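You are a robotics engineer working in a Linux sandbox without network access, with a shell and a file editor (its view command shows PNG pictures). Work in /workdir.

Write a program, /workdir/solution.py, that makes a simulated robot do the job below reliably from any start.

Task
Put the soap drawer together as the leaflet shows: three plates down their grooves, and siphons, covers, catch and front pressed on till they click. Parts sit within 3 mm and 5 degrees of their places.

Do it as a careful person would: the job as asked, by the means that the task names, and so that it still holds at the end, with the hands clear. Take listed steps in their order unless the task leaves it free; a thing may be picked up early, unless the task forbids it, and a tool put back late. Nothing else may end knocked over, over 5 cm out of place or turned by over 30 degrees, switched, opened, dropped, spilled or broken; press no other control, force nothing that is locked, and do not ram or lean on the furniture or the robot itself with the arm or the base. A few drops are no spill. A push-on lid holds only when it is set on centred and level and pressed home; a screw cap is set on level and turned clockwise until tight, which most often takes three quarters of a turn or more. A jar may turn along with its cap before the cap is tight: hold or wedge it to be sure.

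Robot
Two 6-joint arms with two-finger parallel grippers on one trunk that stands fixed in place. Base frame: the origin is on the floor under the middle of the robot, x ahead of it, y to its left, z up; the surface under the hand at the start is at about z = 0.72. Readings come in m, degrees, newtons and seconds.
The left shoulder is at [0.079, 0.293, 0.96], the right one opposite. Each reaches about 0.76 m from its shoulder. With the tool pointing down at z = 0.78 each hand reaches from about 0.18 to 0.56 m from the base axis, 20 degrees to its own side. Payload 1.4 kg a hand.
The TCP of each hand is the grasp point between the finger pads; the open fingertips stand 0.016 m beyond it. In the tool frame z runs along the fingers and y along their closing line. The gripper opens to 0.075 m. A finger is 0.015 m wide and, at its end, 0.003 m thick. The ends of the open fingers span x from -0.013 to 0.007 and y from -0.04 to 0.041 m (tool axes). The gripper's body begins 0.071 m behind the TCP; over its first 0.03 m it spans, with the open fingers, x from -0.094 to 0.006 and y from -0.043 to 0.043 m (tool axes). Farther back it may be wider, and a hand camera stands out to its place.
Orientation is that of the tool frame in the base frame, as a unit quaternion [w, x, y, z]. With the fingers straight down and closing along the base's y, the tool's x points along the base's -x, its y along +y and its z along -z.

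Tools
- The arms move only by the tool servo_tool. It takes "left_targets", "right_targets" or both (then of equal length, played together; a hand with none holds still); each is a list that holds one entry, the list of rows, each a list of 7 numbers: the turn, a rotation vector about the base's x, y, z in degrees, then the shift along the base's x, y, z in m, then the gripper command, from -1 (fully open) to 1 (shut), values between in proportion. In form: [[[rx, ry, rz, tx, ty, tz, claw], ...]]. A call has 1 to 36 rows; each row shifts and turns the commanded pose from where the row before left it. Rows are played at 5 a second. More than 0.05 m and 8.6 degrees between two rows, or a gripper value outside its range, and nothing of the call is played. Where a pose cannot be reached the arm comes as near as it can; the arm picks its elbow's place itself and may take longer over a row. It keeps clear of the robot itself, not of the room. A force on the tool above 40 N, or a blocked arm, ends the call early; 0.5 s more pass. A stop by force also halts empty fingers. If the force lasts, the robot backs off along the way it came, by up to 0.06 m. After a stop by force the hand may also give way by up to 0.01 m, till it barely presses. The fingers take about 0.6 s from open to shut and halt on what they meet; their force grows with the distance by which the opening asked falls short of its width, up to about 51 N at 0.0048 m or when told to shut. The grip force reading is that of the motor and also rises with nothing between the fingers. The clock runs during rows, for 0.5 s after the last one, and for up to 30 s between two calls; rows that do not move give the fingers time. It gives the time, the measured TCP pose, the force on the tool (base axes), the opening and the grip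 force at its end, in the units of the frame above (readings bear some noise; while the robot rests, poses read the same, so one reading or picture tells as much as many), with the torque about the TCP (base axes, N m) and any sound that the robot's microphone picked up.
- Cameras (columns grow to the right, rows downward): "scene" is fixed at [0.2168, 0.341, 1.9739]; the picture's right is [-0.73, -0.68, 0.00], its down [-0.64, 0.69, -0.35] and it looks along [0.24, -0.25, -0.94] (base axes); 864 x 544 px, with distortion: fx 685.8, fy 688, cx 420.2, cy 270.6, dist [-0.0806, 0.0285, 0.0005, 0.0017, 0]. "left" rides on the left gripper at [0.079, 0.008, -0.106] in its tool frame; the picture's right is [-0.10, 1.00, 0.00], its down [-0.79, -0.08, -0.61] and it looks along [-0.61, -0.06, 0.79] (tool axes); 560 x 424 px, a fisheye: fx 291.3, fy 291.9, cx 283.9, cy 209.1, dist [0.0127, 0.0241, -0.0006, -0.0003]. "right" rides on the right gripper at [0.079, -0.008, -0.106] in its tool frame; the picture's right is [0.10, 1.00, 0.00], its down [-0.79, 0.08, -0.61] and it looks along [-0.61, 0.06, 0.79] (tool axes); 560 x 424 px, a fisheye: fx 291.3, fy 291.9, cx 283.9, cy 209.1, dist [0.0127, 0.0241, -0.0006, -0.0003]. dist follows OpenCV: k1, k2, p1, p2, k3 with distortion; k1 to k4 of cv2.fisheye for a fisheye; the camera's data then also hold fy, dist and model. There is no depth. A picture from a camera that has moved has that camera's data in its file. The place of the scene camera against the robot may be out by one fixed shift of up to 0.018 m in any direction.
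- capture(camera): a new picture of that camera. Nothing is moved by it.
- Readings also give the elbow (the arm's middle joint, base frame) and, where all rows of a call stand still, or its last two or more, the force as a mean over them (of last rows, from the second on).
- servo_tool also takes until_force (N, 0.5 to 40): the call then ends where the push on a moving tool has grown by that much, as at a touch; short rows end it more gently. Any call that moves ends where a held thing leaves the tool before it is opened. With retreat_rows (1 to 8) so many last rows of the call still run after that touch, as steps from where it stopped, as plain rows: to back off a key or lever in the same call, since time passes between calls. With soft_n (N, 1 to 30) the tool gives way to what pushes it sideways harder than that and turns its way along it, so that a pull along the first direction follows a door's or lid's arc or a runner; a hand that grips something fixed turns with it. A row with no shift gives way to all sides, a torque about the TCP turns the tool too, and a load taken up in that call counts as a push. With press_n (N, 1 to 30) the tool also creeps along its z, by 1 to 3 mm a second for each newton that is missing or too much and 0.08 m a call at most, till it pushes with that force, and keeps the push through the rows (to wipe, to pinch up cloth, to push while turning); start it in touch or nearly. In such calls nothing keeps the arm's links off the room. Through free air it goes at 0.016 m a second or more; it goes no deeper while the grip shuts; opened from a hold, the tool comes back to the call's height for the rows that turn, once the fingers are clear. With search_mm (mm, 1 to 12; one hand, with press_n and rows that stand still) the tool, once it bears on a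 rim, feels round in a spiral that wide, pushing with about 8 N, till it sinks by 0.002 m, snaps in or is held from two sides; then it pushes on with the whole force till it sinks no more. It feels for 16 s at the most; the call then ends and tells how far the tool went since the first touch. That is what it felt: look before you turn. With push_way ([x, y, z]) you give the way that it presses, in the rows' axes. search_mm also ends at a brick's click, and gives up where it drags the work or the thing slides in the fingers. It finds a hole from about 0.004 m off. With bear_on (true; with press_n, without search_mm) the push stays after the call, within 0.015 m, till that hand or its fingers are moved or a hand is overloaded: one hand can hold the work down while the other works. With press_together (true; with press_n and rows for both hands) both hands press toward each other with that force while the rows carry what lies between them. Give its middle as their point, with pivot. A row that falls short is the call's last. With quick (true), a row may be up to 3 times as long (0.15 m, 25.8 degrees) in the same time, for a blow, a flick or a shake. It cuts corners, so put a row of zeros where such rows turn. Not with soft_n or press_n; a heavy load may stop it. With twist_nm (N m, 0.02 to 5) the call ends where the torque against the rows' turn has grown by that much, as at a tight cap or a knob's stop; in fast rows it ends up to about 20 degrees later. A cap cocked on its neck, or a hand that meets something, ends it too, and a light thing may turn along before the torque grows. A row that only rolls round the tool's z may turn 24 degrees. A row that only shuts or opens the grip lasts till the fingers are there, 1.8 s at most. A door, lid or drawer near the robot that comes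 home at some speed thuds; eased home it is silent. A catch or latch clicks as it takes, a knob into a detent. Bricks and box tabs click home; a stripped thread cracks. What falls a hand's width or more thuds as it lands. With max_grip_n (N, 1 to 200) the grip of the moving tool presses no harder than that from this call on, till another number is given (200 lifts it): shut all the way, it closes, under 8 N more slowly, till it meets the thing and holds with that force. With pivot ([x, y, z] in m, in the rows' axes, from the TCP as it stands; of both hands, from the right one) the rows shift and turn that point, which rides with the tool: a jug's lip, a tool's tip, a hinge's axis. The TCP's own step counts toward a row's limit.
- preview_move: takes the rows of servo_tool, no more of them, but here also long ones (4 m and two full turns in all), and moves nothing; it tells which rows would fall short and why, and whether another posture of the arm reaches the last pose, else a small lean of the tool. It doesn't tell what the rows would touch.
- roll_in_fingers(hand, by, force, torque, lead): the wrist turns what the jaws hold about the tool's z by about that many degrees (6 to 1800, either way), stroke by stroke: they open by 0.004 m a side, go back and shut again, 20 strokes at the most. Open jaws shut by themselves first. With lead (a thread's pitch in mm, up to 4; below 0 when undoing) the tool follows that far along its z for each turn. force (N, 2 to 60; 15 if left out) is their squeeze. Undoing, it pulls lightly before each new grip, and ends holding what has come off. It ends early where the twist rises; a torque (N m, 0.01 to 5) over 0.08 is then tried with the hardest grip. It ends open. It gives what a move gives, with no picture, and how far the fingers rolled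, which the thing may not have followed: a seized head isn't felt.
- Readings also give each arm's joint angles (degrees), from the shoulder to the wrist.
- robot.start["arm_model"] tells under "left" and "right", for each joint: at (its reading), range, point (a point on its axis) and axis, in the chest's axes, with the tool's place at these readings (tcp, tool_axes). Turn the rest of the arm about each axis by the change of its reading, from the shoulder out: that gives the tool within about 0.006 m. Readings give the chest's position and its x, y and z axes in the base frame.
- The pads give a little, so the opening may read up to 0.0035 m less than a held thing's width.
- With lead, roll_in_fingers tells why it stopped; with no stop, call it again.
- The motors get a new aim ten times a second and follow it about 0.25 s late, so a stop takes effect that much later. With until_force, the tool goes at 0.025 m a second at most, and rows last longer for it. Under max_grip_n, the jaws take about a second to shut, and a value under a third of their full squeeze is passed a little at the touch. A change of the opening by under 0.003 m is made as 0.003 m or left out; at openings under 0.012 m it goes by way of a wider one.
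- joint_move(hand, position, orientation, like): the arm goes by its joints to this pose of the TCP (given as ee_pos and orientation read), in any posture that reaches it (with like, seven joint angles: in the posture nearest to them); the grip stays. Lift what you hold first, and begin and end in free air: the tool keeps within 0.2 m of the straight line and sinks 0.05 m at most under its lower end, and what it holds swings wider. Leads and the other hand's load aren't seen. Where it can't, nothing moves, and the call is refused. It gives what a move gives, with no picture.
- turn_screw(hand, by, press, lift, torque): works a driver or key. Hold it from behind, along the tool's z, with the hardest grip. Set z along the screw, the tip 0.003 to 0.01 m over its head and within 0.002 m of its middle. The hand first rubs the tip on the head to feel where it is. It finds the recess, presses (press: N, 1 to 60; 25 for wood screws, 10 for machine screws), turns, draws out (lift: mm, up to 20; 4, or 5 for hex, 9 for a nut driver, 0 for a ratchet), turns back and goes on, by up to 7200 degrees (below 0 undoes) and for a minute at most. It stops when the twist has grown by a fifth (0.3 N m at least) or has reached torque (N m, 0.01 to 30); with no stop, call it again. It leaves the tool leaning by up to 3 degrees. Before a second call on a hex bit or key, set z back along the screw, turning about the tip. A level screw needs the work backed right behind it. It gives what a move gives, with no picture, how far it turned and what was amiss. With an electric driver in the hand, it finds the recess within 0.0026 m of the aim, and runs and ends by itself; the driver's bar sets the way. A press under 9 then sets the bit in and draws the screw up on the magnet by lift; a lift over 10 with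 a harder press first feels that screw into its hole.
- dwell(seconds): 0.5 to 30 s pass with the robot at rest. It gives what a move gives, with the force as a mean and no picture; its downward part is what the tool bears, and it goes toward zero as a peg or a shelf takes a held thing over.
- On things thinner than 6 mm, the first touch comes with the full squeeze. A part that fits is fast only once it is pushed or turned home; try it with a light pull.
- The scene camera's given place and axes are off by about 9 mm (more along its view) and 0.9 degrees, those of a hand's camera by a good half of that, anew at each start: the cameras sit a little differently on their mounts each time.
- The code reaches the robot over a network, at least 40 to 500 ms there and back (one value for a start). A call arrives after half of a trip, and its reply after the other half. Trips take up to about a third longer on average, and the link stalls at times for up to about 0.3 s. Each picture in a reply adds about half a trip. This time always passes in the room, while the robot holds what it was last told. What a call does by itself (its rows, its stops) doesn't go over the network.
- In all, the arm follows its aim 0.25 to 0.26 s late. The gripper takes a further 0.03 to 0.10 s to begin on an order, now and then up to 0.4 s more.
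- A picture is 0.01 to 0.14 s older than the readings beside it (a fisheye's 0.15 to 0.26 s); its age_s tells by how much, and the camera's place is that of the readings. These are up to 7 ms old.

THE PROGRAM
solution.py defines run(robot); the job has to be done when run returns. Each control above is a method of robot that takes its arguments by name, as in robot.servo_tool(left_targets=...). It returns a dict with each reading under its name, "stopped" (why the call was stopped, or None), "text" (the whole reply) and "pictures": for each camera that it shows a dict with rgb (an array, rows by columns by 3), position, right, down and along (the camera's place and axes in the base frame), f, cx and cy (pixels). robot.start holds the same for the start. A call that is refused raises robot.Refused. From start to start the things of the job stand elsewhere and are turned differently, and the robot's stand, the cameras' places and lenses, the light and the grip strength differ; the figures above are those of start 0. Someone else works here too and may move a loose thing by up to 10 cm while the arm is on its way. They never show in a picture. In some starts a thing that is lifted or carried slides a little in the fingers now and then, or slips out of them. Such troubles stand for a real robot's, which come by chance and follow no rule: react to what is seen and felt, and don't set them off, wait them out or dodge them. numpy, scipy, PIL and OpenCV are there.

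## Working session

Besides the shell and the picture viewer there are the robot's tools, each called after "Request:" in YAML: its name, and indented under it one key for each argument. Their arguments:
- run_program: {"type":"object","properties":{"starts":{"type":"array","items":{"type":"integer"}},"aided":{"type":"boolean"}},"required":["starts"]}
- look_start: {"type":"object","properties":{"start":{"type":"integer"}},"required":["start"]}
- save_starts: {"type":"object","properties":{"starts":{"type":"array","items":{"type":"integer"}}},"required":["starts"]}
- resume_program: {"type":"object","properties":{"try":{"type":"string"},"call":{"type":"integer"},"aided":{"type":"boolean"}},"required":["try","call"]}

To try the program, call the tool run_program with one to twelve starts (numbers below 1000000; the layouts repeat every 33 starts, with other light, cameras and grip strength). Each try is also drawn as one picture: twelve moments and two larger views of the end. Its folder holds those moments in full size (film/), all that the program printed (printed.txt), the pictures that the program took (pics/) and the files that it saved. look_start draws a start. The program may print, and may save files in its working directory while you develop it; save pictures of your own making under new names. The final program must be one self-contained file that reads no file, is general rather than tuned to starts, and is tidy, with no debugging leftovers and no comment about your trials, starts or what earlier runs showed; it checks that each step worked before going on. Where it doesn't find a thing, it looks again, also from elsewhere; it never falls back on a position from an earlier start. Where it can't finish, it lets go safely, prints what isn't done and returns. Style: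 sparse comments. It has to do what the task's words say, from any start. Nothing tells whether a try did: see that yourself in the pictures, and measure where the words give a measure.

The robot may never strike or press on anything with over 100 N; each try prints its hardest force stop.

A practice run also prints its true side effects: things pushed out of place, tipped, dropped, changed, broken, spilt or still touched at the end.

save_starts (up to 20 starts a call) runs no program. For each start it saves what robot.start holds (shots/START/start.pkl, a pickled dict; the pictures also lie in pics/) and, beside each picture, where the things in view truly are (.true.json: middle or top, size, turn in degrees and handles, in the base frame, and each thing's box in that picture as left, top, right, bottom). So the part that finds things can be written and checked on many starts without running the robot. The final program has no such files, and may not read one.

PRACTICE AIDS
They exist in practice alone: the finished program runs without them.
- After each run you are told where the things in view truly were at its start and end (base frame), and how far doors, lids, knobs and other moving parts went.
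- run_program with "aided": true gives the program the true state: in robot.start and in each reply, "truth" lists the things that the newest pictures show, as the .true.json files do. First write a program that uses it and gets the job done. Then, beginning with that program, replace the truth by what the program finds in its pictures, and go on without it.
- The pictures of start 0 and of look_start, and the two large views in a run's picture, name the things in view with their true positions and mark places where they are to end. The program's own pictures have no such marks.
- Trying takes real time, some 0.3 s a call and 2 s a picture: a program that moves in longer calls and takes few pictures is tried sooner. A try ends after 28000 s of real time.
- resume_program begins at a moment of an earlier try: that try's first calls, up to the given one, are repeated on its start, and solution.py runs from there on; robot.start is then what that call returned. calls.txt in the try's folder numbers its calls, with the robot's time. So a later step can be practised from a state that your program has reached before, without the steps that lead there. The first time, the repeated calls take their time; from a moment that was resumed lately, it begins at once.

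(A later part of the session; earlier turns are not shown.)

```bash
cd /workdir && cat src/f_fit.py src/g_arm.py src/h_kit.py
```

```text
# Hue, its half range, lowest and highest saturation, lowest and highest brightness.
COLOURS = {
    'red': (1, 11, 0.5, 2, 20, 999), 'orange': (22, 9, 0.64, 2, 20, 999), 'yellow': (52, 14, 0.42, 2, 30, 999),
    'teal': (168, 15, 0.33, 2, 15, 999), 'blue': (218, 16, 0.4, 2, 15, 999), 'pink': (328, 32, 0.12, 0.6, 45, 999),
    'green': (133, 22, 0.16, 0.6, 12, 190), 'white': (0, 200, -1, 0.17, 55, 999), 'grey': (0, 200, -1, 0.2, 15, 145)}


def likeness(rgb, colour, glare=1):
    """How well colours (0 to 255) match a named one, from 0 to 1. With glare, paler and brighter ones pass too."""
    hue, spread, s0, s1, v0, v1 = COLOURS[colour]
    s0, v1 = s0 / glare, v1 * glare ** 0.6
    hsv = cv2.cvtColor(np.ascontiguousarray(rgb, np.float32).reshape(-1, 1, 3), cv2.COLOR_RGB2HSV).reshape(rgb.shape)
    h, s, v = np.moveaxis(hsv, -1, 0)
    margins = (spread - np.abs(wrap(h - hue))) / 8, (s - s0) / 0.12, (s1 - s) / 0.12, (v - v0) / 16, (v1 - v) / 30
    return np.clip(np.min(margins, axis=0) + 0.5, 0, 1)


class Body(Frame):
    def __init__(self, name, shape, colour, local=None, parent=None):
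        super().__init__(local, parent)
        self.name, self.shape, self.colour = name, shape, colour
        self.astray = False

    def frozen(self):
        return Body(self.name, self.shape, self.colour, self.T)

    def hit(self, origin, rays):
        T = self.T
        return self.shape.hit((origin - T[:3, 3]) @ T[:3, :3], rays @ T[:3, :3])

    def distance(self, points):
        """Distance of points from the body; from afar, that from its bounding box."""
        local = apply(inv(self.T), points)
        d = np.linalg.norm(np.maximum(np.maximum(self.shape.low - local, local - self.shape.high), 0), axis=1)
        near = d < 0.02
        if near.any():
            exact = self.shape.distance(local[near])
            d[near] = np.where(d[near] > 0, np.maximum(d[near], exact), exact)
        return d

    @property
    def middle(self):
        return apply(self.T, self.shape.middle)


class Edges:
    """The edge points of a body that a view should show, and where the picture has them."""

    def __init__(self, view, body, others=(), most=600):
        self.view, self.body = view, body
        shape, R, eye = body.shape, body.T[:3, :3], view.T[:3, 3]
        points = apply(body.T, shape.points)
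        facing = np.einsum('nkj,nj->nk', shape.faces @ R.T, unit(eye - points))
        contour = facing.prod(1) < 0
        sharp = (shape.faces[:, 0] * shape.faces[:, 1]).sum(1) < 0.8
        index = np.flatnonzero((contour | (sharp & (facing.min(1) > 0.15))) & view.inside(view.project(points)))
        index = index[::len(index) // (2 * most) + 1]
        rays = points[index] + 2e-4 * shape.faces[index].sum(1) @ R.T - eye
        for other in [body] + [o for o in others if o is not body]:
            clear = other.hit(eye, rays) > 1 - (0 if other is body else 0.002 / np.linalg.norm(rays, axis=1))
            index, rays = index[clear], rays[clear]
        self.index, points = index, points[index]
        self.weight = np.zeros(len(index))
        if not len(index):
            return
        self.found = pixels = view.project(points)
        tangent = unit(view.project(points + 1e-4 * shape.along[index] @ R.T) - pixels)
        self.normal = tangent[:, ::-1] * [-1, 1] * np.where(facing[index, :1] > facing[index, 1:], 1, -1)
        beyond = np.isinf(body.hit(eye, view.rays(pixels + 1.5 * self.normal)))
        self.outline = contour[index] & (beyond | (index >= shape.solid))
        height = np.where(facing[index] > 0, shape.faces[index] @ R[2], 0)
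        upper = (height[:, 0] - height[:, 1]) * np.sign(facing[index, 0] - facing[index, 1])
        self.lit = np.where(np.abs(upper) > 0.7, np.sign(upper), 0)

    def search(self, reach):
        """Looks along each normal, which points away from the face seen best, for the likeliest edge."""
        if not len(self.index):
            return self
        pixels = self.view.project(apply(self.body.T, self.body.shape.points[self.index]))
        offsets = np.arange(-reach - 2, reach + 2.1, 0.5)
        grid = pixels[:, None] + offsets[:, None] * self.normal[:, None]
        side = (self.normal[:, ::-1] * [-1, 1])[:, None]
        rgb = sum(sample(self.view.rgb, grid + s * side) for s in (-1, 0, 1)) / 3
        like = likeness(rgb, self.body.colour)
        loose = np.maximum(like, 0.6 * likeness(rgb, self.body.colour, glare=2))
        inner, outer = np.maximum(loose[:, :-8], loose[:, 2:-6]), like[:, 8:]
        if self.body.colour == 'grey':
            blue = rgb[..., 2] / (rgb[..., 1] + 5)
            outer = outer * np.clip(1 - (blue[:, :-8] - blue[:, 8:]) / 0.1, 0, 1)
        step = rgb[:, 2:-4] - rgb[:, 4:-2]
        size = np.linalg.norm(step, axis=2)
        before, here, after = size[:, :-2], size[:, 1:-1], size[:, 2:]
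        strength = here ** 2 / (here ** 2 + (6 + 0.12 * rgb[:, 4:-4].max(2)) ** 2)
        shading = np.where(step[:, 1:-1].sum(2) * self.lit[:, None] < 0, 0.1, np.where(self.lit, 0.8, 0.4)[:, None])
        merit = strength * np.where(self.outline[:, None], inner * (1 - 0.8 * outer), shading * np.minimum(inner, outer))
        merit *= (here >= before) & (here > after)
        best = np.arange(len(pixels)), (merit * np.exp(-0.7 * (offsets[4:-4] / reach) ** 2)).argmax(1)
        fraction = (after[best] - before[best]) / np.maximum(2 * (2 * here[best] - before[best] - after[best]), 1e-6)
        self.found = pixels + self.normal * (offsets[4:-4][best[1]] + 0.5 * np.clip(fraction, -1, 1))[:, None]
        self.weight, self.reach = merit[best], reach
        return self

    def residuals(self, frees=()):
        """Misses in pixels, and how they change with the twist of each free frame."""
        points = apply(self.body.T, self.body.shape.points[self.index])
        miss = ((self.view.project(points + 1e-5 * np.eye(4, 3)[:, None]) - self.found) * self.normal).sum(-1)
        slope, J = (miss[:3] - miss[3]).T / 1e-5, np.zeros((len(points), 6 * len(frees)))
        for k, frame in enumerate(frees):
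            sign = (frame in self.body.chain()) - (frame in self.view.chain())
            if sign:
                axes = sign * (frame.parent.T[:3, :3] if frame.parent else np.eye(3))
                J[:, 6 * k:6 * k + 6] = np.c_[np.cross(points - frame.T[:3, 3], slope) @ axes, slope @ axes]
        return miss[3], J


Match = namedtuple('Match', 'share due')


def fit(frees, views, bodies, reaches, others=(), guesses=None):
    """Moves the free frames, each within its covariance, till the bodies' edges lie on those in the pictures."""
    starts = [f.local for f in frees]
    for frame, local in (guesses or {}).items():
        frame.local = local
    prior = block_diag(*[f.cov for f in frees])
    stiffness = np.linalg.inv(prior)
    for reach in reaches:
        groups = [Edges(v, b, [*bodies, *others, *v.robot]) for v in views for b in bodies]
        groups = [e for e in groups if len(e.index)]
        for e in groups:
            J = e.residuals(frees)[1]
            e.search(min(reach, 3 + int(3 * np.sqrt((J @ prior * J).sum(1).max()))))
        for _ in range(3):
            H, g = stiffness.copy(), stiffness @ np.concatenate([twist_between(s, f.local) for s, f in zip(starts, frees)])
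            for e in groups:
                miss, J = e.residuals(frees)
                w = e.weight * np.where(e.outline | (e.reach < 6), 1, 0.1) / (1 + (2 * miss / e.reach) ** 2) ** 2
                w *= min(1, 100 / len(w)) / (0.3 + 0.08 * reach) ** 2
                H += J.T @ (J * w[:, None])
                g += J.T @ (w * miss)
            for f, step in zip(frees, np.linalg.solve(H, -g).reshape(-1, 6)):
                f.local = nudged(f.local, step)
    cov = np.linalg.inv(H)
    for k, f in enumerate(frees):
        f.cov = cov[6 * k:6 * k + 6, 6 * k:6 * k + 6]
    return groups


def match(groups):
    """How many edge points should show plainly, and the share of them that do."""
    met = [((np.abs(e.residuals()[0]) < 1.2) & (e.weight > 0.1))[e.outline | (e.lit != 0)] for e in groups]
    met = np.concatenate(met + [[False]])
    return Match(met.mean(), len(met))


def best_turn(view, bodies):
    """The pose of a view, turned by up to some degrees, in which the bodies' outlines best enclose their colours."""
    grid = itertools.product(np.arange(-11, 11.1), np.arange(-11, 11.1), np.arange(-8, 8.1, 2))
    turns = exp_rot(np.radians(list(grid)))
    score = -1e-3 * np.linalg.norm(turns - np.eye(3), axis=(1, 2))
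    for body in bodies:
        e = Edges(view, body, bodies + view.robot, 150)
        if len(e.index) and e.outline.any():
            pixels, normal = view.project(apply(body.T, body.shape.points[e.index[e.outline]])), e.normal[e.outline]
            like = cv2.GaussianBlur(likeness(view.rgb, body.colour), (0, 0), 2)
            for side in (-1, 1):
                rays = view.rays(pixels + 3 * side * normal) @ view.T[:3, :3]
                score -= side * sample(like, view.lens(rays @ turns)).sum(1)
    return view.T @ pose(turns[score.argmax()])
def finger(side):
    sections = [box(back, 6.8, side * inner, side * outer, z, z) for z, back, inner, outer in (
        (16, -4, 0, 3), (-2, -23, 0, 6), (-16, -40, 1, 10), (-30, -58, 2, 16), (-44, -92, 3, 22), (-62, -94, 3, 25))]
    return Shape([np.vstack(pair) for pair in zip(sections, sections[1:])], 3)


def thinned(points):
    """Fewer points, the sparser the farther they are from the fingertips."""
    kept = []
    for p in points[np.argsort(-points[:, 2], kind='stable')]:
        if not kept or np.linalg.norm(np.array(kept) - p, axis=1).min() > min(0.002 + 0.2 * (0.016 - p[2]), 0.018):
            kept.append(p)
    return np.array(kept)


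FINGERS = finger(1), finger(-1)
PALM = Shape([box(-94, 7, -45, 45, -88, -58), cylinder(31, -230, -85, -44, sides=8), box(-98, -70, -18, 18, -115, -85),
              np.vstack([box(-15, -15, -8, 8, -125, -110), box(85, 85, -8, 8, -135, -120)])], 6)
CAMERA = Shape([box(-15, 15, -15, 15, -30, -2)], 15)
BERTH = Shape([box(-120, 33, -71, 71, -115, -45), cylinder(65, -260, -85, -44, sides=8), box(-15, 110, -35, 35, -160, -90)], 100)
STAND = [Shape([piece], 100) for piece in (box(-200, 182, -420, 420, 700, 872), *(cylinder(85, 800, 975, 60, y, 8) for y in (-300, 300)))]
LIMB = Shape([cylinder(42, -30, 290, sides=8)], 100)
FINGER_POINTS = thinned(np.vstack([FINGERS[0].corners, FINGERS[0].points]))
PALM_POINTS = thinned(np.vstack([PALM.corners, PALM.points]))
DOWN = np.diag([-1.0, 1, -1])
TIP, PADS = EZ * 0.016, EZ * 0.008
WIDE = 0.075
STIFFNESS = np.array([250, 240, 200, 16, 16, 20])


class Trouble(Exception):
    """A step didn't work; the job looks again and goes on from what it finds."""


class Arm(Frame):
    """One arm, as its tool's true frame: a Kalman filter learns from pictures how that differs from the readings."""

    # Joint offsets (degrees), the twist of the base, sag of the three hinges (degrees a metre), a passing twist of the tool.
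    SPREAD = np.r_[1.5, 2, 2.5, 4, 3, 4, 0.008, 0.008, 0.015, 0.025, 0.025, 0.012, [2.5] * 3, [0.007] * 3, [0.0018] * 3]

    def __init__(self, link, name):
        super().__init__()
        self.link, self.name = link, name
        self.side = 1 if name == 'left' else -1
        self.kin = Kinematics(link.state['arm_model'][name], np.array(link.state['chest position']))
        self.camera = inv(self.read) @ View(link.state['pictures'][name]).T
        self.gain = np.ones(3)
        self.error, self.error_cov = np.zeros(21), np.diag(self.SPREAD ** 2)
        self.seen_at = self.kin.solve(self.read)[0]
        self.order, self.opening = self.read, WIDE
        self.touched, self.grip = False, None
        self.local = self.read

    @property
    def read(self):
        w, x, y, z = self.link.state[self.name + '_orientation']
        return pose(Rotation.from_quat([x, y, z, w]).as_matrix(), self.link.state[self.name + '_ee_pos'])

    @property
    def width(self):
        return self.link.state[self.name + '_grip_width']

    @property
    def force(self):
        return np.array(self.link.state[self.name + '_contact_force'])

    @property
    def other(self):
        return next(arm for arm in self.link.arms if arm is not self)

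    def _fade(self, q):
        return np.r_[np.ones(15), np.full(6, np.exp(-np.linalg.norm(q - self.seen_at) / 60))]

    def _model(self, read, errors):
        q, _, bends = self.kin.solve(read)
        out = np.linalg.norm((np.vstack([self.kin.point[0], bends]) - self.kin.point[0])[:, :2], axis=1)
        offsets = errors[:, :6].copy()
        offsets[:, 1:4] += errors[:, 12:15] * (out[3] - out[:3] - [0.4, 0.25, 0]) * [3, 3, 8]
        T = pose(exp_rot(errors[:, 6:9]), errors[:, 9:12]) @ self.kin.forward(q + offsets) @ inv(self.kin.forward(q)) @ read
        return pose(exp_rot(errors[:, 15:18]) @ T[:, :3, :3], T[:, :3, 3] + errors[:, 18:])

    def true(self, read):
        return self._model(read, (self.error * self._fade(self.kin.solve(read)[0]))[None])[0]

    @property
    def base(self):
        return nudged(np.eye(4), self.error[6:12])

    def aim(self, T):
        """The reading at which the tool truly is at T."""
        read = T
        for _ in range(5):
            read = read @ inv(self.true(read)) @ T
        return read

    def solve(self, T):
        return self.kin.solve(inv(self.base) @ T, self.error[:6])

    def expect(self):
        """Sets the tool's pose and covariance as they are before a picture is matched."""
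        q = self.kin.solve(self.read)[0]
        fade = self._fade(q)
        self.error = self.error * fade
        self.error_cov = self.error_cov * np.outer(fade, fade) + np.diag(self.SPREAD ** 2 * (1 - fade ** 2))
        self.error_cov[15:, 15:] += doubt(0.2, 1.2) + self.touched * doubt(1, 3)
        self.seen_at, self.touched = q, False
        tools = self._model(self.read, self.error + np.eye(22, 21) * self.SPREAD * 0.01)
        self.slope = np.array([twist_between(tools[-1], T) for T in tools[:-1]]).T / (self.SPREAD * 0.01)
        self.local, self.cov = tools[-1], self.slope @ self.error_cov @ self.slope.T

    def learn(self):
        before = self.slope @ self.error_cov @ self.slope.T
        gain = self.error_cov @ self.slope.T @ np.linalg.inv(before)
        for _ in range(3):
            self.error = self.error + gain @ twist_between(self.true(self.read), self.local)
        self.error_cov = self.error_cov - gain @ (before - self.cov) @ gain.T

    def hand(self, frame, width):
        fingers = [Body('finger', f, None, pose(p=EY * s * width / 2), frame) for f, s in zip(FINGERS, (1, -1))]
        return fingers + [Body('palm', PALM, None, np.eye(4), frame), Body('camera', CAMERA, None, self.camera, frame)]

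    def limbs(self, T):
        joints = [self.kin.point[1], *self.solve(T)[2][:2]]
        return [Body('limb', LIMB, None, pose(facing(b - a), a)) for a, b in zip(joints, joints[1:])]

    def bodies(self):
        return self.hand(self, self.width) + self.limbs(self.T)

    def points(self, width):
        """Points on the hand in the tool's frame, for one opening or several, and the room that each should be given."""
        one = FINGER_POINTS + np.multiply.outer(width, EY / 2)[..., None, :]
        rest = np.vstack([PALM_POINTS, apply(self.camera, CAMERA.points), apply(self.camera, CAMERA.corners)])
        room = 0.0012 + 0.05 * np.linalg.norm(np.vstack([FINGER_POINTS, FINGER_POINTS, rest]) - TIP, axis=1)
        return np.concatenate([one, one * [1, -1, 1], np.broadcast_to(rest, one.shape[:-2] + rest.shape)], -2), room

    def forearm(self, T):
        bends = self.solve(T)[2]
        s = np.linspace(0, 1, 6)[:, None]
        return np.concatenate([bends[..., :1, :] * (1 - s) + bends[..., 1:2, :] * s, bends[..., 2:, :]], -2)

    def play(self, orders, **options):
        """Leads the commanded pose through these poses, one a row, and tells whether it got there."""
        orders = np.concatenate([self.order[None], orders])
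        turns = np.degrees(log_rot(orders[1:, :3, :3] @ np.swapaxes(orders[:-1, :3, :3], 1, 2)))
        rows = np.c_[turns, np.diff(orders[:, :3, 3], axis=0), np.full(len(turns), 1 - 2 * self.opening / WIDE)]
        self.order = orders[-1]
        for some in np.array_split(rows, (len(rows) + 35) // 36):
            reply = self.link.call('servo_tool', **{self.name + '_targets': [some.tolist()]}, **options)
            if reply['stopped'] or 'out of reach' in reply['text']:
                self.order = self.read
                return False
        return True

    def steer(self, order, step=0.01, **options):
        distance, angle = gap(self.order, order)
        rows = int(max(distance / step, angle / 4)) + 1
        return self.play(blend(self.order, order, np.arange(1, rows + 1) / rows), **options)

    def line(self, T, step=0.01, **options):
        return self.steer(self.aim(T), step, **options)

    def nudge(self, T, share=1.0, step=0.004):
        """Moves the command by what the tool lacks of T, which also takes up sag and friction."""
        return self.steer(nudged(self.order, share * twist_between(self.read, self.aim(T))), step)

    def push(self, order, force):
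        """Winds up the soft joints so that the tool, which rests on something at this command, pushes by that much more."""
        q = self.kin.solve(order)[0]
        tools = self.kin.forward(q + 0.01 * np.eye(7, 6))
        torques = (tools[:6, :3, 3] - tools[6, :3, 3]) @ force / np.radians(0.01)
        self.touched = True
        return self.steer(self.kin.forward(q + np.degrees(torques / STIFFNESS)) @ inv(tools[6]) @ order, 0.004)

    def lower(self, depth):
        """Sinks by this much at most, till the load rests."""
        for _ in range(round(depth / 0.004)):
            height = self.read[2, 3]
            self.steer(shifted(self.order, -EZ * 0.004))
            if height - self.read[2, 3] < 0.002:
                break

    def route(self, waypoints):
        """Commanded poses, a row apart, as the joints turn evenly from waypoint to waypoint."""
        stops = [self.kin.solve(read)[0] for read in [self.order] + [self.aim(T) for T in waypoints]]
        stops = np.clip(stops, *self.kin.range.T)
        q = np.vstack([np.linspace(a, b, 40) for a, b in zip(stops, stops[1:])])
        dense = self.kin.forward(q)
        distance, angle = gap(dense[1:], dense[:-1])
        effort = np.r_[0, np.cumsum(np.maximum(distance / 0.025, angle / 5) + 1e-6)]
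        s = np.linspace(0, 1, int(effort[-1]) + 3)[1:]
        return self.kin.forward(np.stack([np.interp(s * s * (3 - 2 * s) * effort[-1], effort, column) for column in q.T], 1))

    def set_opening(self, opening):
        if opening != self.opening:
            self.opening = opening
            self.play(np.array([self.order] * 2))

    def view(self):
        view = View(self.link.picture(self.name), self.gain)
        view.local, view.parent = self.camera, self
        view.robot = self.bodies() + self.other.bodies()
        return view

    def calibrate(self):
        """Finds the camera's true place on the hand from the fingertips, seen against the bare table."""
        tips, seen = [], []
        for opening in (0.025, WIDE):
            self.set_opening(opening)
            self.link.call('dwell', seconds=0.5)
            view = self.view()
            view.parent = None
            pair = np.array([TIP + [0.0065, s * (self.width / 2 + 0.0017), 0] for s in (-1, 1)])
            left, top = (view.project(pair).min(0) - 40).astype(int)
            right, bottom = (view.project(pair).max(0) + 40).astype(int)
            grey = view.rgb[top:bottom, left:right].mean(2)
            labels = cv2.connectedComponents(np.uint8(grey < 0.6 * np.median(grey)))[1]
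            blobs = [np.argwhere(labels == k)[:, ::-1] for k in set(labels[-1]) - {0}]
            blobs = [b for b in blobs if len(b) > 30]
            if len(blobs) != 2:
                return False
            seen += sorted((left + b[b[:, 1] <= b[0, 1] + 1, 0].mean(), top + b[0, 1] - 0.3) for b in blobs)
            tips += list(pair)
        best = least_squares(lambda shift: (view.project(np.array(tips) - shift / 1000) - seen).ravel(), np.zeros(3))
        if np.abs(best.fun).max() > 1.5:
            return False
        self.camera = shifted(self.camera, best.x / 1000)
        return True


class Link:
    """The robot, and the readings that it gave last."""

    def __init__(self, robot):
        self.robot, self.state = robot, dict(robot.start)
        self.clicks = 0
        self.arms = [Arm(self, 'left'), Arm(self, 'right')]

    def call(self, tool, **arguments):
        try:
            reply = getattr(self.robot, tool)(**arguments)
        except self.robot.Refused as refusal:
            raise Trouble(f'{tool} was refused: {refusal}') from None
        self.state.update(reply)
        self.clicks += any(line.startswith('heard') and ('snap' in line or 'click' in line) for line in reply['text'].splitlines())
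        for arm in self.arms:
            arm.local = arm.true(arm.read)
        return reply

    def picture(self, camera):
        return self.call('capture', camera=camera)['pictures'][camera]
TABLE, BOARD_TOP = 0.72, 0.728
TAKING, LEAVING = 0.016, 0.008
TILTS = np.arange(-180, 180, 7.5)
Grasp = namedtuple('Grasp', 'pose width cost')


def opening_for(width, spare=TAKING):
    return np.minimum(width + spare, WIDE)


class Kind:
    """A shape with its grasps, the ways that it can lie, and the heights (mm) at which it enters its seat and may be let go.

    A pinch is an axis to close along, a point (mm), the width there (mm) and a cost.
    """

    def __init__(self, shape, pinches, rests, travel, engaged, spins=1):
        self.shape, self.travel, self.engaged = shape, travel / 1000, engaged / 1000
        self.spins = pose(rot(EZ, np.arange(spins) * 180 / spins))
        self.rests = [rot(axis, tilt) for axis, tilts in rests for tilt in tilts]
        grasps, widths, costs = [], [], []
        for (axis, point, width, cost), sign, (depth, extra) in itertools.product(pinches, (1, -1), ((5, 0), (8, 0.2), (11.5, 1))):
            z = rot(axis, TILTS) @ (EX if axis[2] else -EZ)
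            y = np.broadcast_to(sign * axis, z.shape)
            grasps.append(pose(np.stack([np.cross(y, z), y, z], -1), np.array(point) / 1000) @ pose(p=-EZ * depth / 1000))
            widths += [width / 1000] * len(z)
            costs += [cost + extra] * len(z)
        grasps, widths, costs = np.concatenate(grasps), np.array(widths), np.array(costs)
        # Nothing of the part but the pinched faces may touch the hand.
        local = apply(inv(grasps), shape.points[::len(shape.points) // 700 + 1])
        beside = np.abs(local[..., 1]) - widths[:, None] / 2
        blade = np.stack([local[..., 0], np.full_like(beside, 0.003), local[..., 2]], -1)
        in_blade = FINGERS[0].distance(blade.reshape(-1, 3)).reshape(beside.shape) < 0.0015
        in_palm = PALM.distance(local.reshape(-1, 3)).reshape(beside.shape) < 0.005
        free = ~((in_blade & (beside > 0.0004) & (beside < 0.025)) | in_palm).any(1)
        self.grasps = Grasp(grasps[free], widths[free], costs[free])

    def grasp(self, index):
        return Grasp(*(field[index] for field in self.grasps))


class Part(Body):
    def __init__(self, name, kind, colour, seat=(0, 0, 0), shape=None):
        super().__init__(name, shape or kind.shape, colour)
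        self.kind, self.seat = kind, pose(p=np.array(seat) / 1000)
        self.clicked = kind.shape is PLATE
        self.grip_cost, self.came_from = 0, None


def make_drawer():
    return Part('drawer', Kind(DRAWER, [(EY, (x, -37, 39), 58, 0) for x in (-15, -8, -1)], [(EY, (0,))], 0, 0), 'white')


def make_parts():
    """The parts in the leaflet's order, each with its place in the drawer (mm)."""
    plate = Kind(PLATE, [(EY, (0, 0, 57), 27.6, 0), (EX, (0, 0, 56), 5, 0.2)]
                 + [(EX, (0, y, z), 3.2, 0.5) for y in (-30, 30) for z in (8, 38)],
                 [(EY, (-89, 89))], 45, 12)
    siphon = Kind(SIPHON, [(EY, (0, 0, z), 17, 0) for z in (9, 20, 50)], [(EY, (0, 82, 102))], 30.5, 14, spins=12)
    cover = Kind(COVER, [(EY, (-1.5, 0, 20), 26, 0), (EX, (-1.5, 0, 20), 5, 0.2)]
                 + [(EY, (x, 0, 8), 55, 0.5) for x in (-32, 32)] + [(EZ, (x, 0, 7.4), 3.3, 0.8) for x in (-41, 39)],
                 [(EY, (0, 160, -160)), (EX, (132, -132))], 16.5, 0)
    catch = Kind(CATCH, [(EY, (x, 0, z), 18.9, abs(x) / 10) for x in (-3, 0, 3) for z in (7, 13, 20)]
                 + [(EY, (-2, 0, 24), 18.9, 0.4), (EX, (0, 0, 16), 14.9, 0.3), (EX, (0, 0, 7), 14.9, 0.3)],
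                 [(EY, (0, 90, -90)), (EX, (90, -90))], 14, 4)
    front = Kind(FRONT, [(EX, (0, 0, 60), 10, 0)] + [(EX, (0, y, z), 10, 2) for y in (-67, 67) for z in (20, 38, 56)]
                 + [(EZ, (x, y, 34), 68, 2 + abs(y) / 60) for x in (-3, 0, 3) for y in (-62, -30, 0, 30, 62)],
                 [(EY, (0, 90, -105, -90))], 50, 20)
    return [Part('orange lint comb', plate, 'orange', (GROOVES[2], 27.5, 3), COMB),
            Part('grey divider', plate, 'grey', (GROOVES[1], 27.5, 3)),
            Part('blue liquid gate', plate, 'blue', (GROOVES[0], 27.5, 3), GATE),
            Part('back siphon', siphon, 'blue', (POSTS[1], -37, 7)),
            Part('front siphon', siphon, 'blue', (POSTS[0], -37, 7)),
            Part('yellow cover', cover, 'yellow', (POSTS[1] - 20, -37, 42)),
            Part('pink cover', cover, 'pink', (POSTS[0] - 20, -37, 42)),
            Part('red catch', catch, 'red', (106, 27, 36)),
            Part('teal front', front, 'teal', (-108.1, 0, 0))]
```

```bash
cd /workdir && cat src/i_bench.py exp/dbg.py
```

```text
def alike(other, body):
    return other is not body and other.colour in (None, body.colour, body.colour.replace('grey', 'white'))


class Patch:
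    """A picture's surroundings of a point: 1 where a body's colour shows, -1 where not, 0 where that tells nothing."""

    def __init__(self, view, body, point, others):
        self.shape, eye = body.shape, view.T[:3, 3]
        self.T, self.range = pose(facing(point - eye), eye), np.linalg.norm(point - eye)
        self.cell = self.shape.radius / 20
        self.half = 38 + int(0.02 / self.cell)
        grid = np.mgrid[-self.half:self.half + 1, -self.half:self.half + 1].T.reshape(-1, 2)
        rays = np.c_[grid * self.cell, np.full(len(grid), self.range)] @ self.T[:3, :3].T
        pixels = view.project(eye + rays)
        evidence = view.inside(pixels) * (2 * likeness(sample(view.rgb, pixels), body.colour) - 1)
        for other in [*others, *view.robot]:
            if other is not body:
                beyond = (other.hit(eye, rays) - 1) * self.range / self.shape.radius
                evidence[beyond < np.where(evidence < 0, 1, 1e9 if alike(other, body) else -1)] = 0
        self.evidence = np.float32(evidence).reshape(2 * self.half + 1, -1)

    def cells(self, points):
        local = apply(inv(self.T), points)
        return local[:, :2] / local[:, 2:] * self.range / self.cell

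    def silhouette(self, T, half):
        mask = np.zeros((6 * half + 3,) * 2, np.float32)
        for value, pieces in ((1, self.shape.pieces), (0, self.shape.holes)):
            for piece in pieces:
                corners = np.int32(16 * (3 * (self.cells(apply(T, piece)) + half) + 1))
                cv2.fillConvexPoly(mask, cv2.convexHull(corners), value, shift=4)
        return cv2.resize(mask, (2 * half + 1,) * 2, interpolation=cv2.INTER_AREA)

    def best(self, R):
        """The score of the shape, so turned, at its best place, and the ray to its middle there."""
        mask = self.silhouette(pose(R, apply(self.T, EZ * self.range) - R @ self.shape.middle), 24)
        _, score, _, at = cv2.minMaxLoc(cv2.matchTemplate(self.evidence, mask, cv2.TM_CCORR))
        return score, unit(self.T[:3, :3] @ np.r_[(np.array(at) + 24 - self.half) * self.cell, self.range])

    def score(self, T):
        """The evidence within the shape's outline, and the most that it could be."""
        inside = self.silhouette(T, self.half) * self.evidence
        return inside.sum(), np.abs(inside).sum()


class Bench:
    """What is known of the things on the table, and the looking that keeps it true."""

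    def __init__(self, link):
        self.link, self.arms, self.parts = link, link.arms, make_parts()
        self.board, self.drawer = Body('board', BOARD, 'green'), make_drawer()
        self.racks = [Body('rack', RACK, 'wood', pose(p=(x / 1000, y / 1000, 0)), self.board) for x, y in RACKS]
        self.fixtures = [Body('peg', PEG, 'wood', pose(p=(x / 1000, y / 1000, 0)), self.board) for x, y in PEGS] + self.racks
        self.slab = Body('board', SLAB, None, np.eye(4), self.board)
        self.surroundings = [Body('surroundings', shape, None, np.eye(4), self.board) for shape in (LEAFLET, LAUNDRY)]
        self.scene = None

    def things(self):
        return [body for body in [self.drawer, *self.parts] if body.local is not None]

    def held(self, arm):
        return next((thing for thing in self.things() if thing.parent is arm), None)

    def level(self, point):
        return BOARD_TOP if self.slab.distance(np.array([[*point[:2], BOARD_TOP]]))[0] < 0.003 else TABLE

    def overview(self):
        picture = self.link.picture('scene')
        view = View(picture, white_balance(picture))
        view.robot = [body.frozen() for arm in self.arms for body in arm.bodies()]
        if self.scene:
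            view.local = self.scene.local
        else:
            self.find_board(view)
        self.scene = view
        return view

    def find_board(self, view):
        mask = cv2.morphologyEx(np.uint8(likeness(view.rgb, 'green') > 0.5), cv2.MORPH_OPEN, np.ones((3, 3)))
        outlines = cv2.findContours(mask, cv2.RETR_EXTERNAL, cv2.CHAIN_APPROX_SIMPLE)[0]
        if outlines:
            points = view.on_level(max(outlines, key=cv2.contourArea)[:, 0], BOARD_TOP)
            middle, (a, b), yaw = cv2.minAreaRect(np.float32(points[:, :2]))
            self.board.local = pose(rot(EZ, (yaw + 90 * (a > b) + 90) % 180 - 90), (*middle, BOARD_TOP))
            view.cov = doubt(0.9, 12)
        if not outlines or match(fit([view], [view], [self.board], [8, 5, 3, 2])).share < 0.4:
            raise Trouble('the work board is not in sight')

    def recentre(self, views):
        """Moves what the scene camera has placed to where the arms have found it."""
        move = inv(nudged(np.eye(4), np.mean([arm.error[6:12] for arm in self.arms], 0) * [0, 0, 1, 1, 1, 0]))
        for frame in (self.board, self.drawer, *views, *self.arms):
            frame.local = move @ frame.local
        for arm in self.arms:
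            arm.error[6:12] = twist_between(np.eye(4), move @ arm.base)

    def spots(self, view, body):
        """Where a view has patches of a body's colour that nothing else explains, the likeliest first."""
        mask = likeness(view.rgb, body.colour) > 0.5
        mask[0, 0] = True
        pixels, eye = np.argwhere(mask)[:, ::-1], view.T[:3, 3]
        points = view.on_level(pixels, BOARD_TOP + 0.012)
        keep = (points[:, 0] > 0.17) & (np.abs(points[:, 1]) < 0.65) & (apply(inv(self.board.T), points)[:, 0] < 0.18)
        if body.colour in ('white', 'grey'):
            keep &= self.slab.distance(points) < (0.02 if self.drawer.local is None else 0.25)
        for other in [*self.surroundings, *view.robot, *self.things()]:
            if alike(other, body):
                keep[keep] = np.isinf(other.hit(eye, points[keep] - eye))
        mask[mask] = keep
        _, _, stats, middles = cv2.connectedComponentsWithStats(cv2.morphologyEx(np.uint8(mask), cv2.MORPH_OPEN, np.ones((3, 3))))
        points = view.on_level(np.nan_to_num(middles), BOARD_TOP + 0.012)
        size = stats[:, 4] * (np.linalg.norm(points - eye, axis=1) / view.focal[0] / body.shape.radius) ** 2
        return [points[k] for k in np.argsort(np.abs(np.log(size + 1e-9))) if k and 0.08 < size[k] < 6][:3]

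    def search(self, body, rests, point, views, guesses=()):
        """The pose near a point that best explains the views, with its score; or None."""
        others = self.things() + self.fixtures
        patches = [Patch(view, body, point, others) for view in views]
        ranked = []
        for R in (R for rest in rests for R in rot(EZ, np.arange(0, 360, 12)) @ rest):
            scores, rays = zip(*(patch.best(R) for patch in patches))
            height = self.level(point) - ((body.shape.corners - body.shape.middle) @ R[2]).min()
            across = [max(s, 1) * (np.eye(3) - np.outer(r, r)) for s, r in zip(scores, rays)] + [30 * np.outer(EZ, EZ)]
            middle = np.linalg.solve(sum(across), sum(A @ p for A, p in zip(across, [p.T[:3, 3] for p in patches] + [EZ * height])))
            ranked.append((sum(scores), pose(R, middle - R @ body.shape.middle)))
        poses = list(guesses)
        for _, T in sorted(ranked, key=lambda r: -r[0]):
            axes = slice(2, 3) if body.shape is SIPHON else slice(0, 3)
            if len(poses) < 8 and all((T * kept)[:3, axes].sum(0).min() < 0.8 for kept in poses):
                poses.append(T)
        best, others = None, [o for o in others if o is not body]
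        span = max(view.focal[0] * body.shape.radius / patch.range for view, patch in zip(views, patches))
        for T in poses:
            trial = Body(body.name, body.shape, body.colour, T)
            trial.cov = doubt(1.5, 1) if guesses else doubt([5, 5, 10], 6) if len(views) > 1 else doubt([0.5, 0.5, 10], [6, 6, 0.5])
            share = match(fit([trial], views, [trial], np.geomspace(max(3, span / 8), 2, 5), others)).share
            score, most = np.sum([patch.score(trial.T) for patch in patches], 0)
            sunk = -self.slab.distance(apply(trial.T, body.shape.corners)).min()
            merit = score * (1 + share) * np.interp(sunk, [0.002, 0.004], [1, 0.7])
            if score > max(0.4 * most, 30) and share > 0.25 and (best is None or merit > best[0]):
                best = merit, trial.T
        return best

    def locate(self, body, views):
        """Looks for a body all over the first view, with the help of the others."""
        found = []
        if body.kind.shape is PLATE:
            found = [self.search(body, [], apply(rack.T, PLATE.middle), views, [rack.T]) for rack in self.racks]
        if not any(found):
            found = [self.search(body, body.kind.rests, point, views) for point in self.spots(views[0], body)]
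        if any(found):
            body.parent, body.local, body.cov = None, max(filter(None, found), key=lambda f: f[0])[1], doubt(2, 2)
            body.astray = False
        return any(found)

    def look(self, *arms, at=None):
        """Takes the hands' pictures and brings the hands and what they show into agreement with them."""
        self.link.call('dwell', seconds=0.5)
        views = [arm.view() for arm in arms]
        for thing in self.things():
            if thing.parent in arms:
                thing.loosen(*(([0.5, 1, 0.5], [0.3, 0.2, 0.6]) if thing.parent.touched else (0.3, 0.2)), PADS)
            elif thing.parent is None:
                pushed = thing is self.drawer and any(arm.touched for arm in arms)
                thing.loosen(*(([0, 0, 2], [3, 3, 0]) if pushed else ([0, 0, 0.4], [0.7, 0.7, 0])), thing.middle)
        for arm in arms:
            arm.expect()
        groups = self.settle(arms, views, at)
        for arm, view in zip(arms, views):
            arm.learn()
            view.attach(None)
            view.robot = [body.frozen() for body in view.robot]
        return views, groups

    def settle(self, arms, views, at=None):
        things = [thing for thing in self.things() if thing.chain()[-1] not in set(self.arms) - set(arms)]
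        before = {frame: (frame.local, frame.cov) for frame in [*arms, *things]}
        rough, retried = any(np.trace(arm.cov[:3, :3]) > np.radians(2.5) ** 2 for arm in arms), []
        for _ in range(6):
            for frame, state in before.items():
                frame.local, frame.cov = state
            anchors = [self.board] + [thing for thing in things if thing.chain()[-1] not in arms]
            guesses = {arm: best_turn(view, anchors) @ inv(arm.camera) for arm, view in zip(arms, views) if rough}
            groups = fit([*arms, *things], views, [self.board, *things], [24, 20, 16] * rough + [12, 8, 5, 3, 2], self.fixtures, guesses)
            if not all(self.firm([e for e in groups if e.view is view and e.body in anchors], rough) for view in views):
                if rough:
                    break
                rough = True
                continue
            settled = True
            for thing in list(things):
                share, due = match([e for e in groups if e.body is thing])
                if due > 25 and share < 0.5 and thing in (at, self.drawer) and thing not in retried:
                    retried.append(thing)
                    if self.refit(thing, views, share):
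                        before[thing], thing.astray, settled = (thing.local, doubt(1, 1)), False, False
                        break
                if due > 25:
                    thing.astray = share < 0.25
                    if thing.astray:
                        things.remove(thing)
                        settled = False
            if settled:
                return groups
        for frame, state in before.items():
            frame.local, frame.cov = state
        raise Trouble("the hands' pictures don't show what they should")

    @staticmethod
    def firm(groups, rough):
        share, due = match(groups)
        return due < 80 or share > 0.45 or (not rough and any(m.due > 60 and m.share > 0.6 for m in (match([e]) for e in groups)))

    def refit(self, thing, views, share):
        """Looks for a thing that has slid a little, and tells whether it was found."""
        held, start = thing.parent in self.arms, thing.local
        thing.cov = doubt(1, 0.5)
        if held:
            thing.loosen([3, 15, 3], [4, 0, 4], PADS)
        else:
            thing.loosen(*((5, 4) if thing.parent else ([0, 0, 8], [8, 8, 0])), apply(start, thing.shape.middle))
        cov, others, found = thing.cov, self.things() + self.fixtures, [(max(0.55, share + 0.15), start)]
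        for twist in np.random.default_rng(0).multivariate_normal(np.zeros(6), cov, 12) * np.linspace(0, 1.5, 12)[:, None]:
            thing.local, thing.cov = start, cov
            share, due = match(fit([thing], views, [thing], [16, 10, 6, 3, 2], others, {thing: nudged(start, twist)}))
            found.append((share * (due > 25), thing.local))
        thing.local = max(found, key=lambda f: f[0])[1]
        thing.cov = doubt(0.3, 0.3)
        return thing.local is not start
import pickle,os,time,sys
np.set_printoptions(precision=1,suppress=True,linewidth=200)
def overlay(view,bodies,scale=2,hands=False):
    im=cv2.resize((255*np.clip(view.rgb[...,::-1]/255,0,1)**.7).astype(np.uint8),None,fx=scale,fy=scale,interpolation=cv2.INTER_CUBIC)
    for b in list(bodies)+(view.robot if hands else []):
        e=Edges(view,b,list(bodies)+view.robot,most=3000)
        if not len(e.index): continue
        if b.colour: e.search(2);r=e.residuals()[0];p=apply(b.T,b.shape.points[e.index]);W=e.weight
        else: p=apply(b.T,b.shape.points[e.index]);r=W=np.zeros(len(p))
        for uv,w,m in zip(view.project(p),W,r):
            cv2.circle(im,tuple(((uv+.5)*scale*16-8).astype(int)),8,(0,255,255) if not b.colour else (0,255,0) if w>.12 and abs(m)<1.2 else (255,0,255),-1,cv2.LINE_AA,4)
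    return im
N=[0];PICS={};T0=time.time()
def fmt(T): return f'{T[:3,3]*1e3} {np.degrees(log_rot(T[:3,:3]))}'
def say(*a): print(f'[{N[0]}|{time.time()-T0:.0f}]',*a)
_call=Link.call
def call(self,tool,**k):
    N[0]+=1
    r=_call(self,tool,**k)
    if tool=='capture': PICS.update(r['pictures'])
    extra=[l for l in r['text'].split('\n') if not l.startswith(('stops so far','clock','left_','right_','chest','left joints','right joints'))] if tool!='capture' else []
    if extra: say(tool,extra)
    return r
Link.call=call
_look=Bench.look
def look(self,*arms,**k):
    os.makedirs('ov',exist_ok=True)
    before=[a.T for a in arms];t=time.process_time()
    _settle=self.settle
    def settle(arms,views,at=None):
        robot,self.link.robot=self.link.robot,None;del self.settle
        state=self.link.state;self.link.state={k:v for k,v in state.items() if k!='pictures'}
        try:
            D=dict(n=N[0],at=at and at.name,board=self.board.local,arms={a.name:dict(local=a.local,cov=a.cov,camera=a.camera,gain=a.gain,error=a.error,error_cov=a.error_cov,seen_at=a.seen_at,order=a.order,opening=a.opening) for a in self.arms},state=self.link.state,
              things={b.name:(b.local,b.cov,b.parent and b.parent.name) for b in self.things()},looking=[a.name for a in arms],pics={a.name:dict(PICS[a.name],rgb=cv2.imencode('.png',np.asarray(PICS[a.name]['rgb']))[1]) for a in arms},scene=self.scene.local,clicked={p.name:p.clicked for p in self.parts})
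            pickle.dump(D,open(f'ov/{N[0]:04d}.pkl','wb'))
        finally: self.link.robot=robot;self.link.state=state
        try: return _settle(arms,views,at)
        finally:
            for a,v in zip(arms,views): cv2.imwrite(f'ov/{N[0]:04d}_{a.name}.jpg',overlay(v,[self.board]+self.things()))
    self.settle=settle
    views,groups=_look(self,*arms,**k)
    for a,v,b in zip(arms,views,before):
        d=twist_between(b,a.T)
        say('look',a.name,'moved',d[3:]*1e3,np.degrees(d[:3]),' '.join(f'{e.body.name.split()[-1][:4]}:{m.share:.2f}/{m.due}' for e in groups if e.view is v for m in [match([e])] if m.due>15),[p.name for p in self.parts if p.astray] or '',f'{time.process_time()-t:.1f}s')
    return views,groups
Bench.look=look
LOG=open('log.txt','w')
def say(*a): print(f'[{N[0]}|{time.time()-T0:.0f}]',*a,file=LOG,flush=True)
def traced(cls,name,show=None):
    f=getattr(cls,name)
    def g(self,*a,**k):
        if not show: say('>',name,*[x.name for x in a if hasattr(x,'name')])
        r=f(self,*a,**k)
        if show: say(name,show(self,r,*a,**k))
        return r
    setattr(cls,name,g)
for n in ('find','inspect','pick','hand_over','insert','press','rest','press_anew','move_drawer','put_down','recover'): traced(Job,n)
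def gtxt(s): 
    T=s.place@s.grasp.pose
    return f"{s.arm.name} w{s.grasp.width*1e3:.0f} at{s.grasp.pose[:3,3]*1e3} z{(T[:3,2]).round(2).tolist()} xz{T[2,0]:.2f} room{s.arm.solve(T)[1]:.0f}"
traced(Planner,'plan',lambda s,r,*a: r and ' | '.join(gtxt(x) for x in r))
traced(Planner,'removal',lambda s,r,*a: ' | '.join(gtxt(x) for x in r)+fmt(r[1].place))
traced(Job,'offset',lambda s,r,p,*a: fmt(inv(s.seat(p))@p.T)+' drawer '+fmt(s.drawer.T)+(f' F{p.parent.force} grip {fmt(p.local)}' if p.parent in s.arms else ''))
traced(Job,'sink',lambda s,r,*a: r)
traced(Bench,'refit',lambda s,r,t,v,sh: f'{t.name} {sh:.2f} {r}')
traced(Bench,'locate',lambda s,r,t,v: f'{t.name} {r and fmt(t.T)}')
traced(Job,'assemble',lambda s,r,p: 'DONE '+p.name+f' clicked {p.clicked} t={s.link.state["clock"]:.0f}')
def _init(self,*a): Exception.__init__(self,*a);say('TROUBLE',*a)
Trouble.__init__=_init
_ov=Bench.overview
def overview(self):
    v=_ov(self);os.makedirs('ov',exist_ok=True);cv2.imwrite(f'ov/{N[0]:04d}_scene.jpg',overlay(v,[self.board]+self.things()));return v
Bench.overview=overview
traced(Arm,'push',lambda s,r,read,f: f'{f} F{s.force} ')
traced(Arm,'set_opening',lambda s,r,o: f'{s.name} {o*1e3:.1f} -> {s.width*1e3:.1f}')
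```

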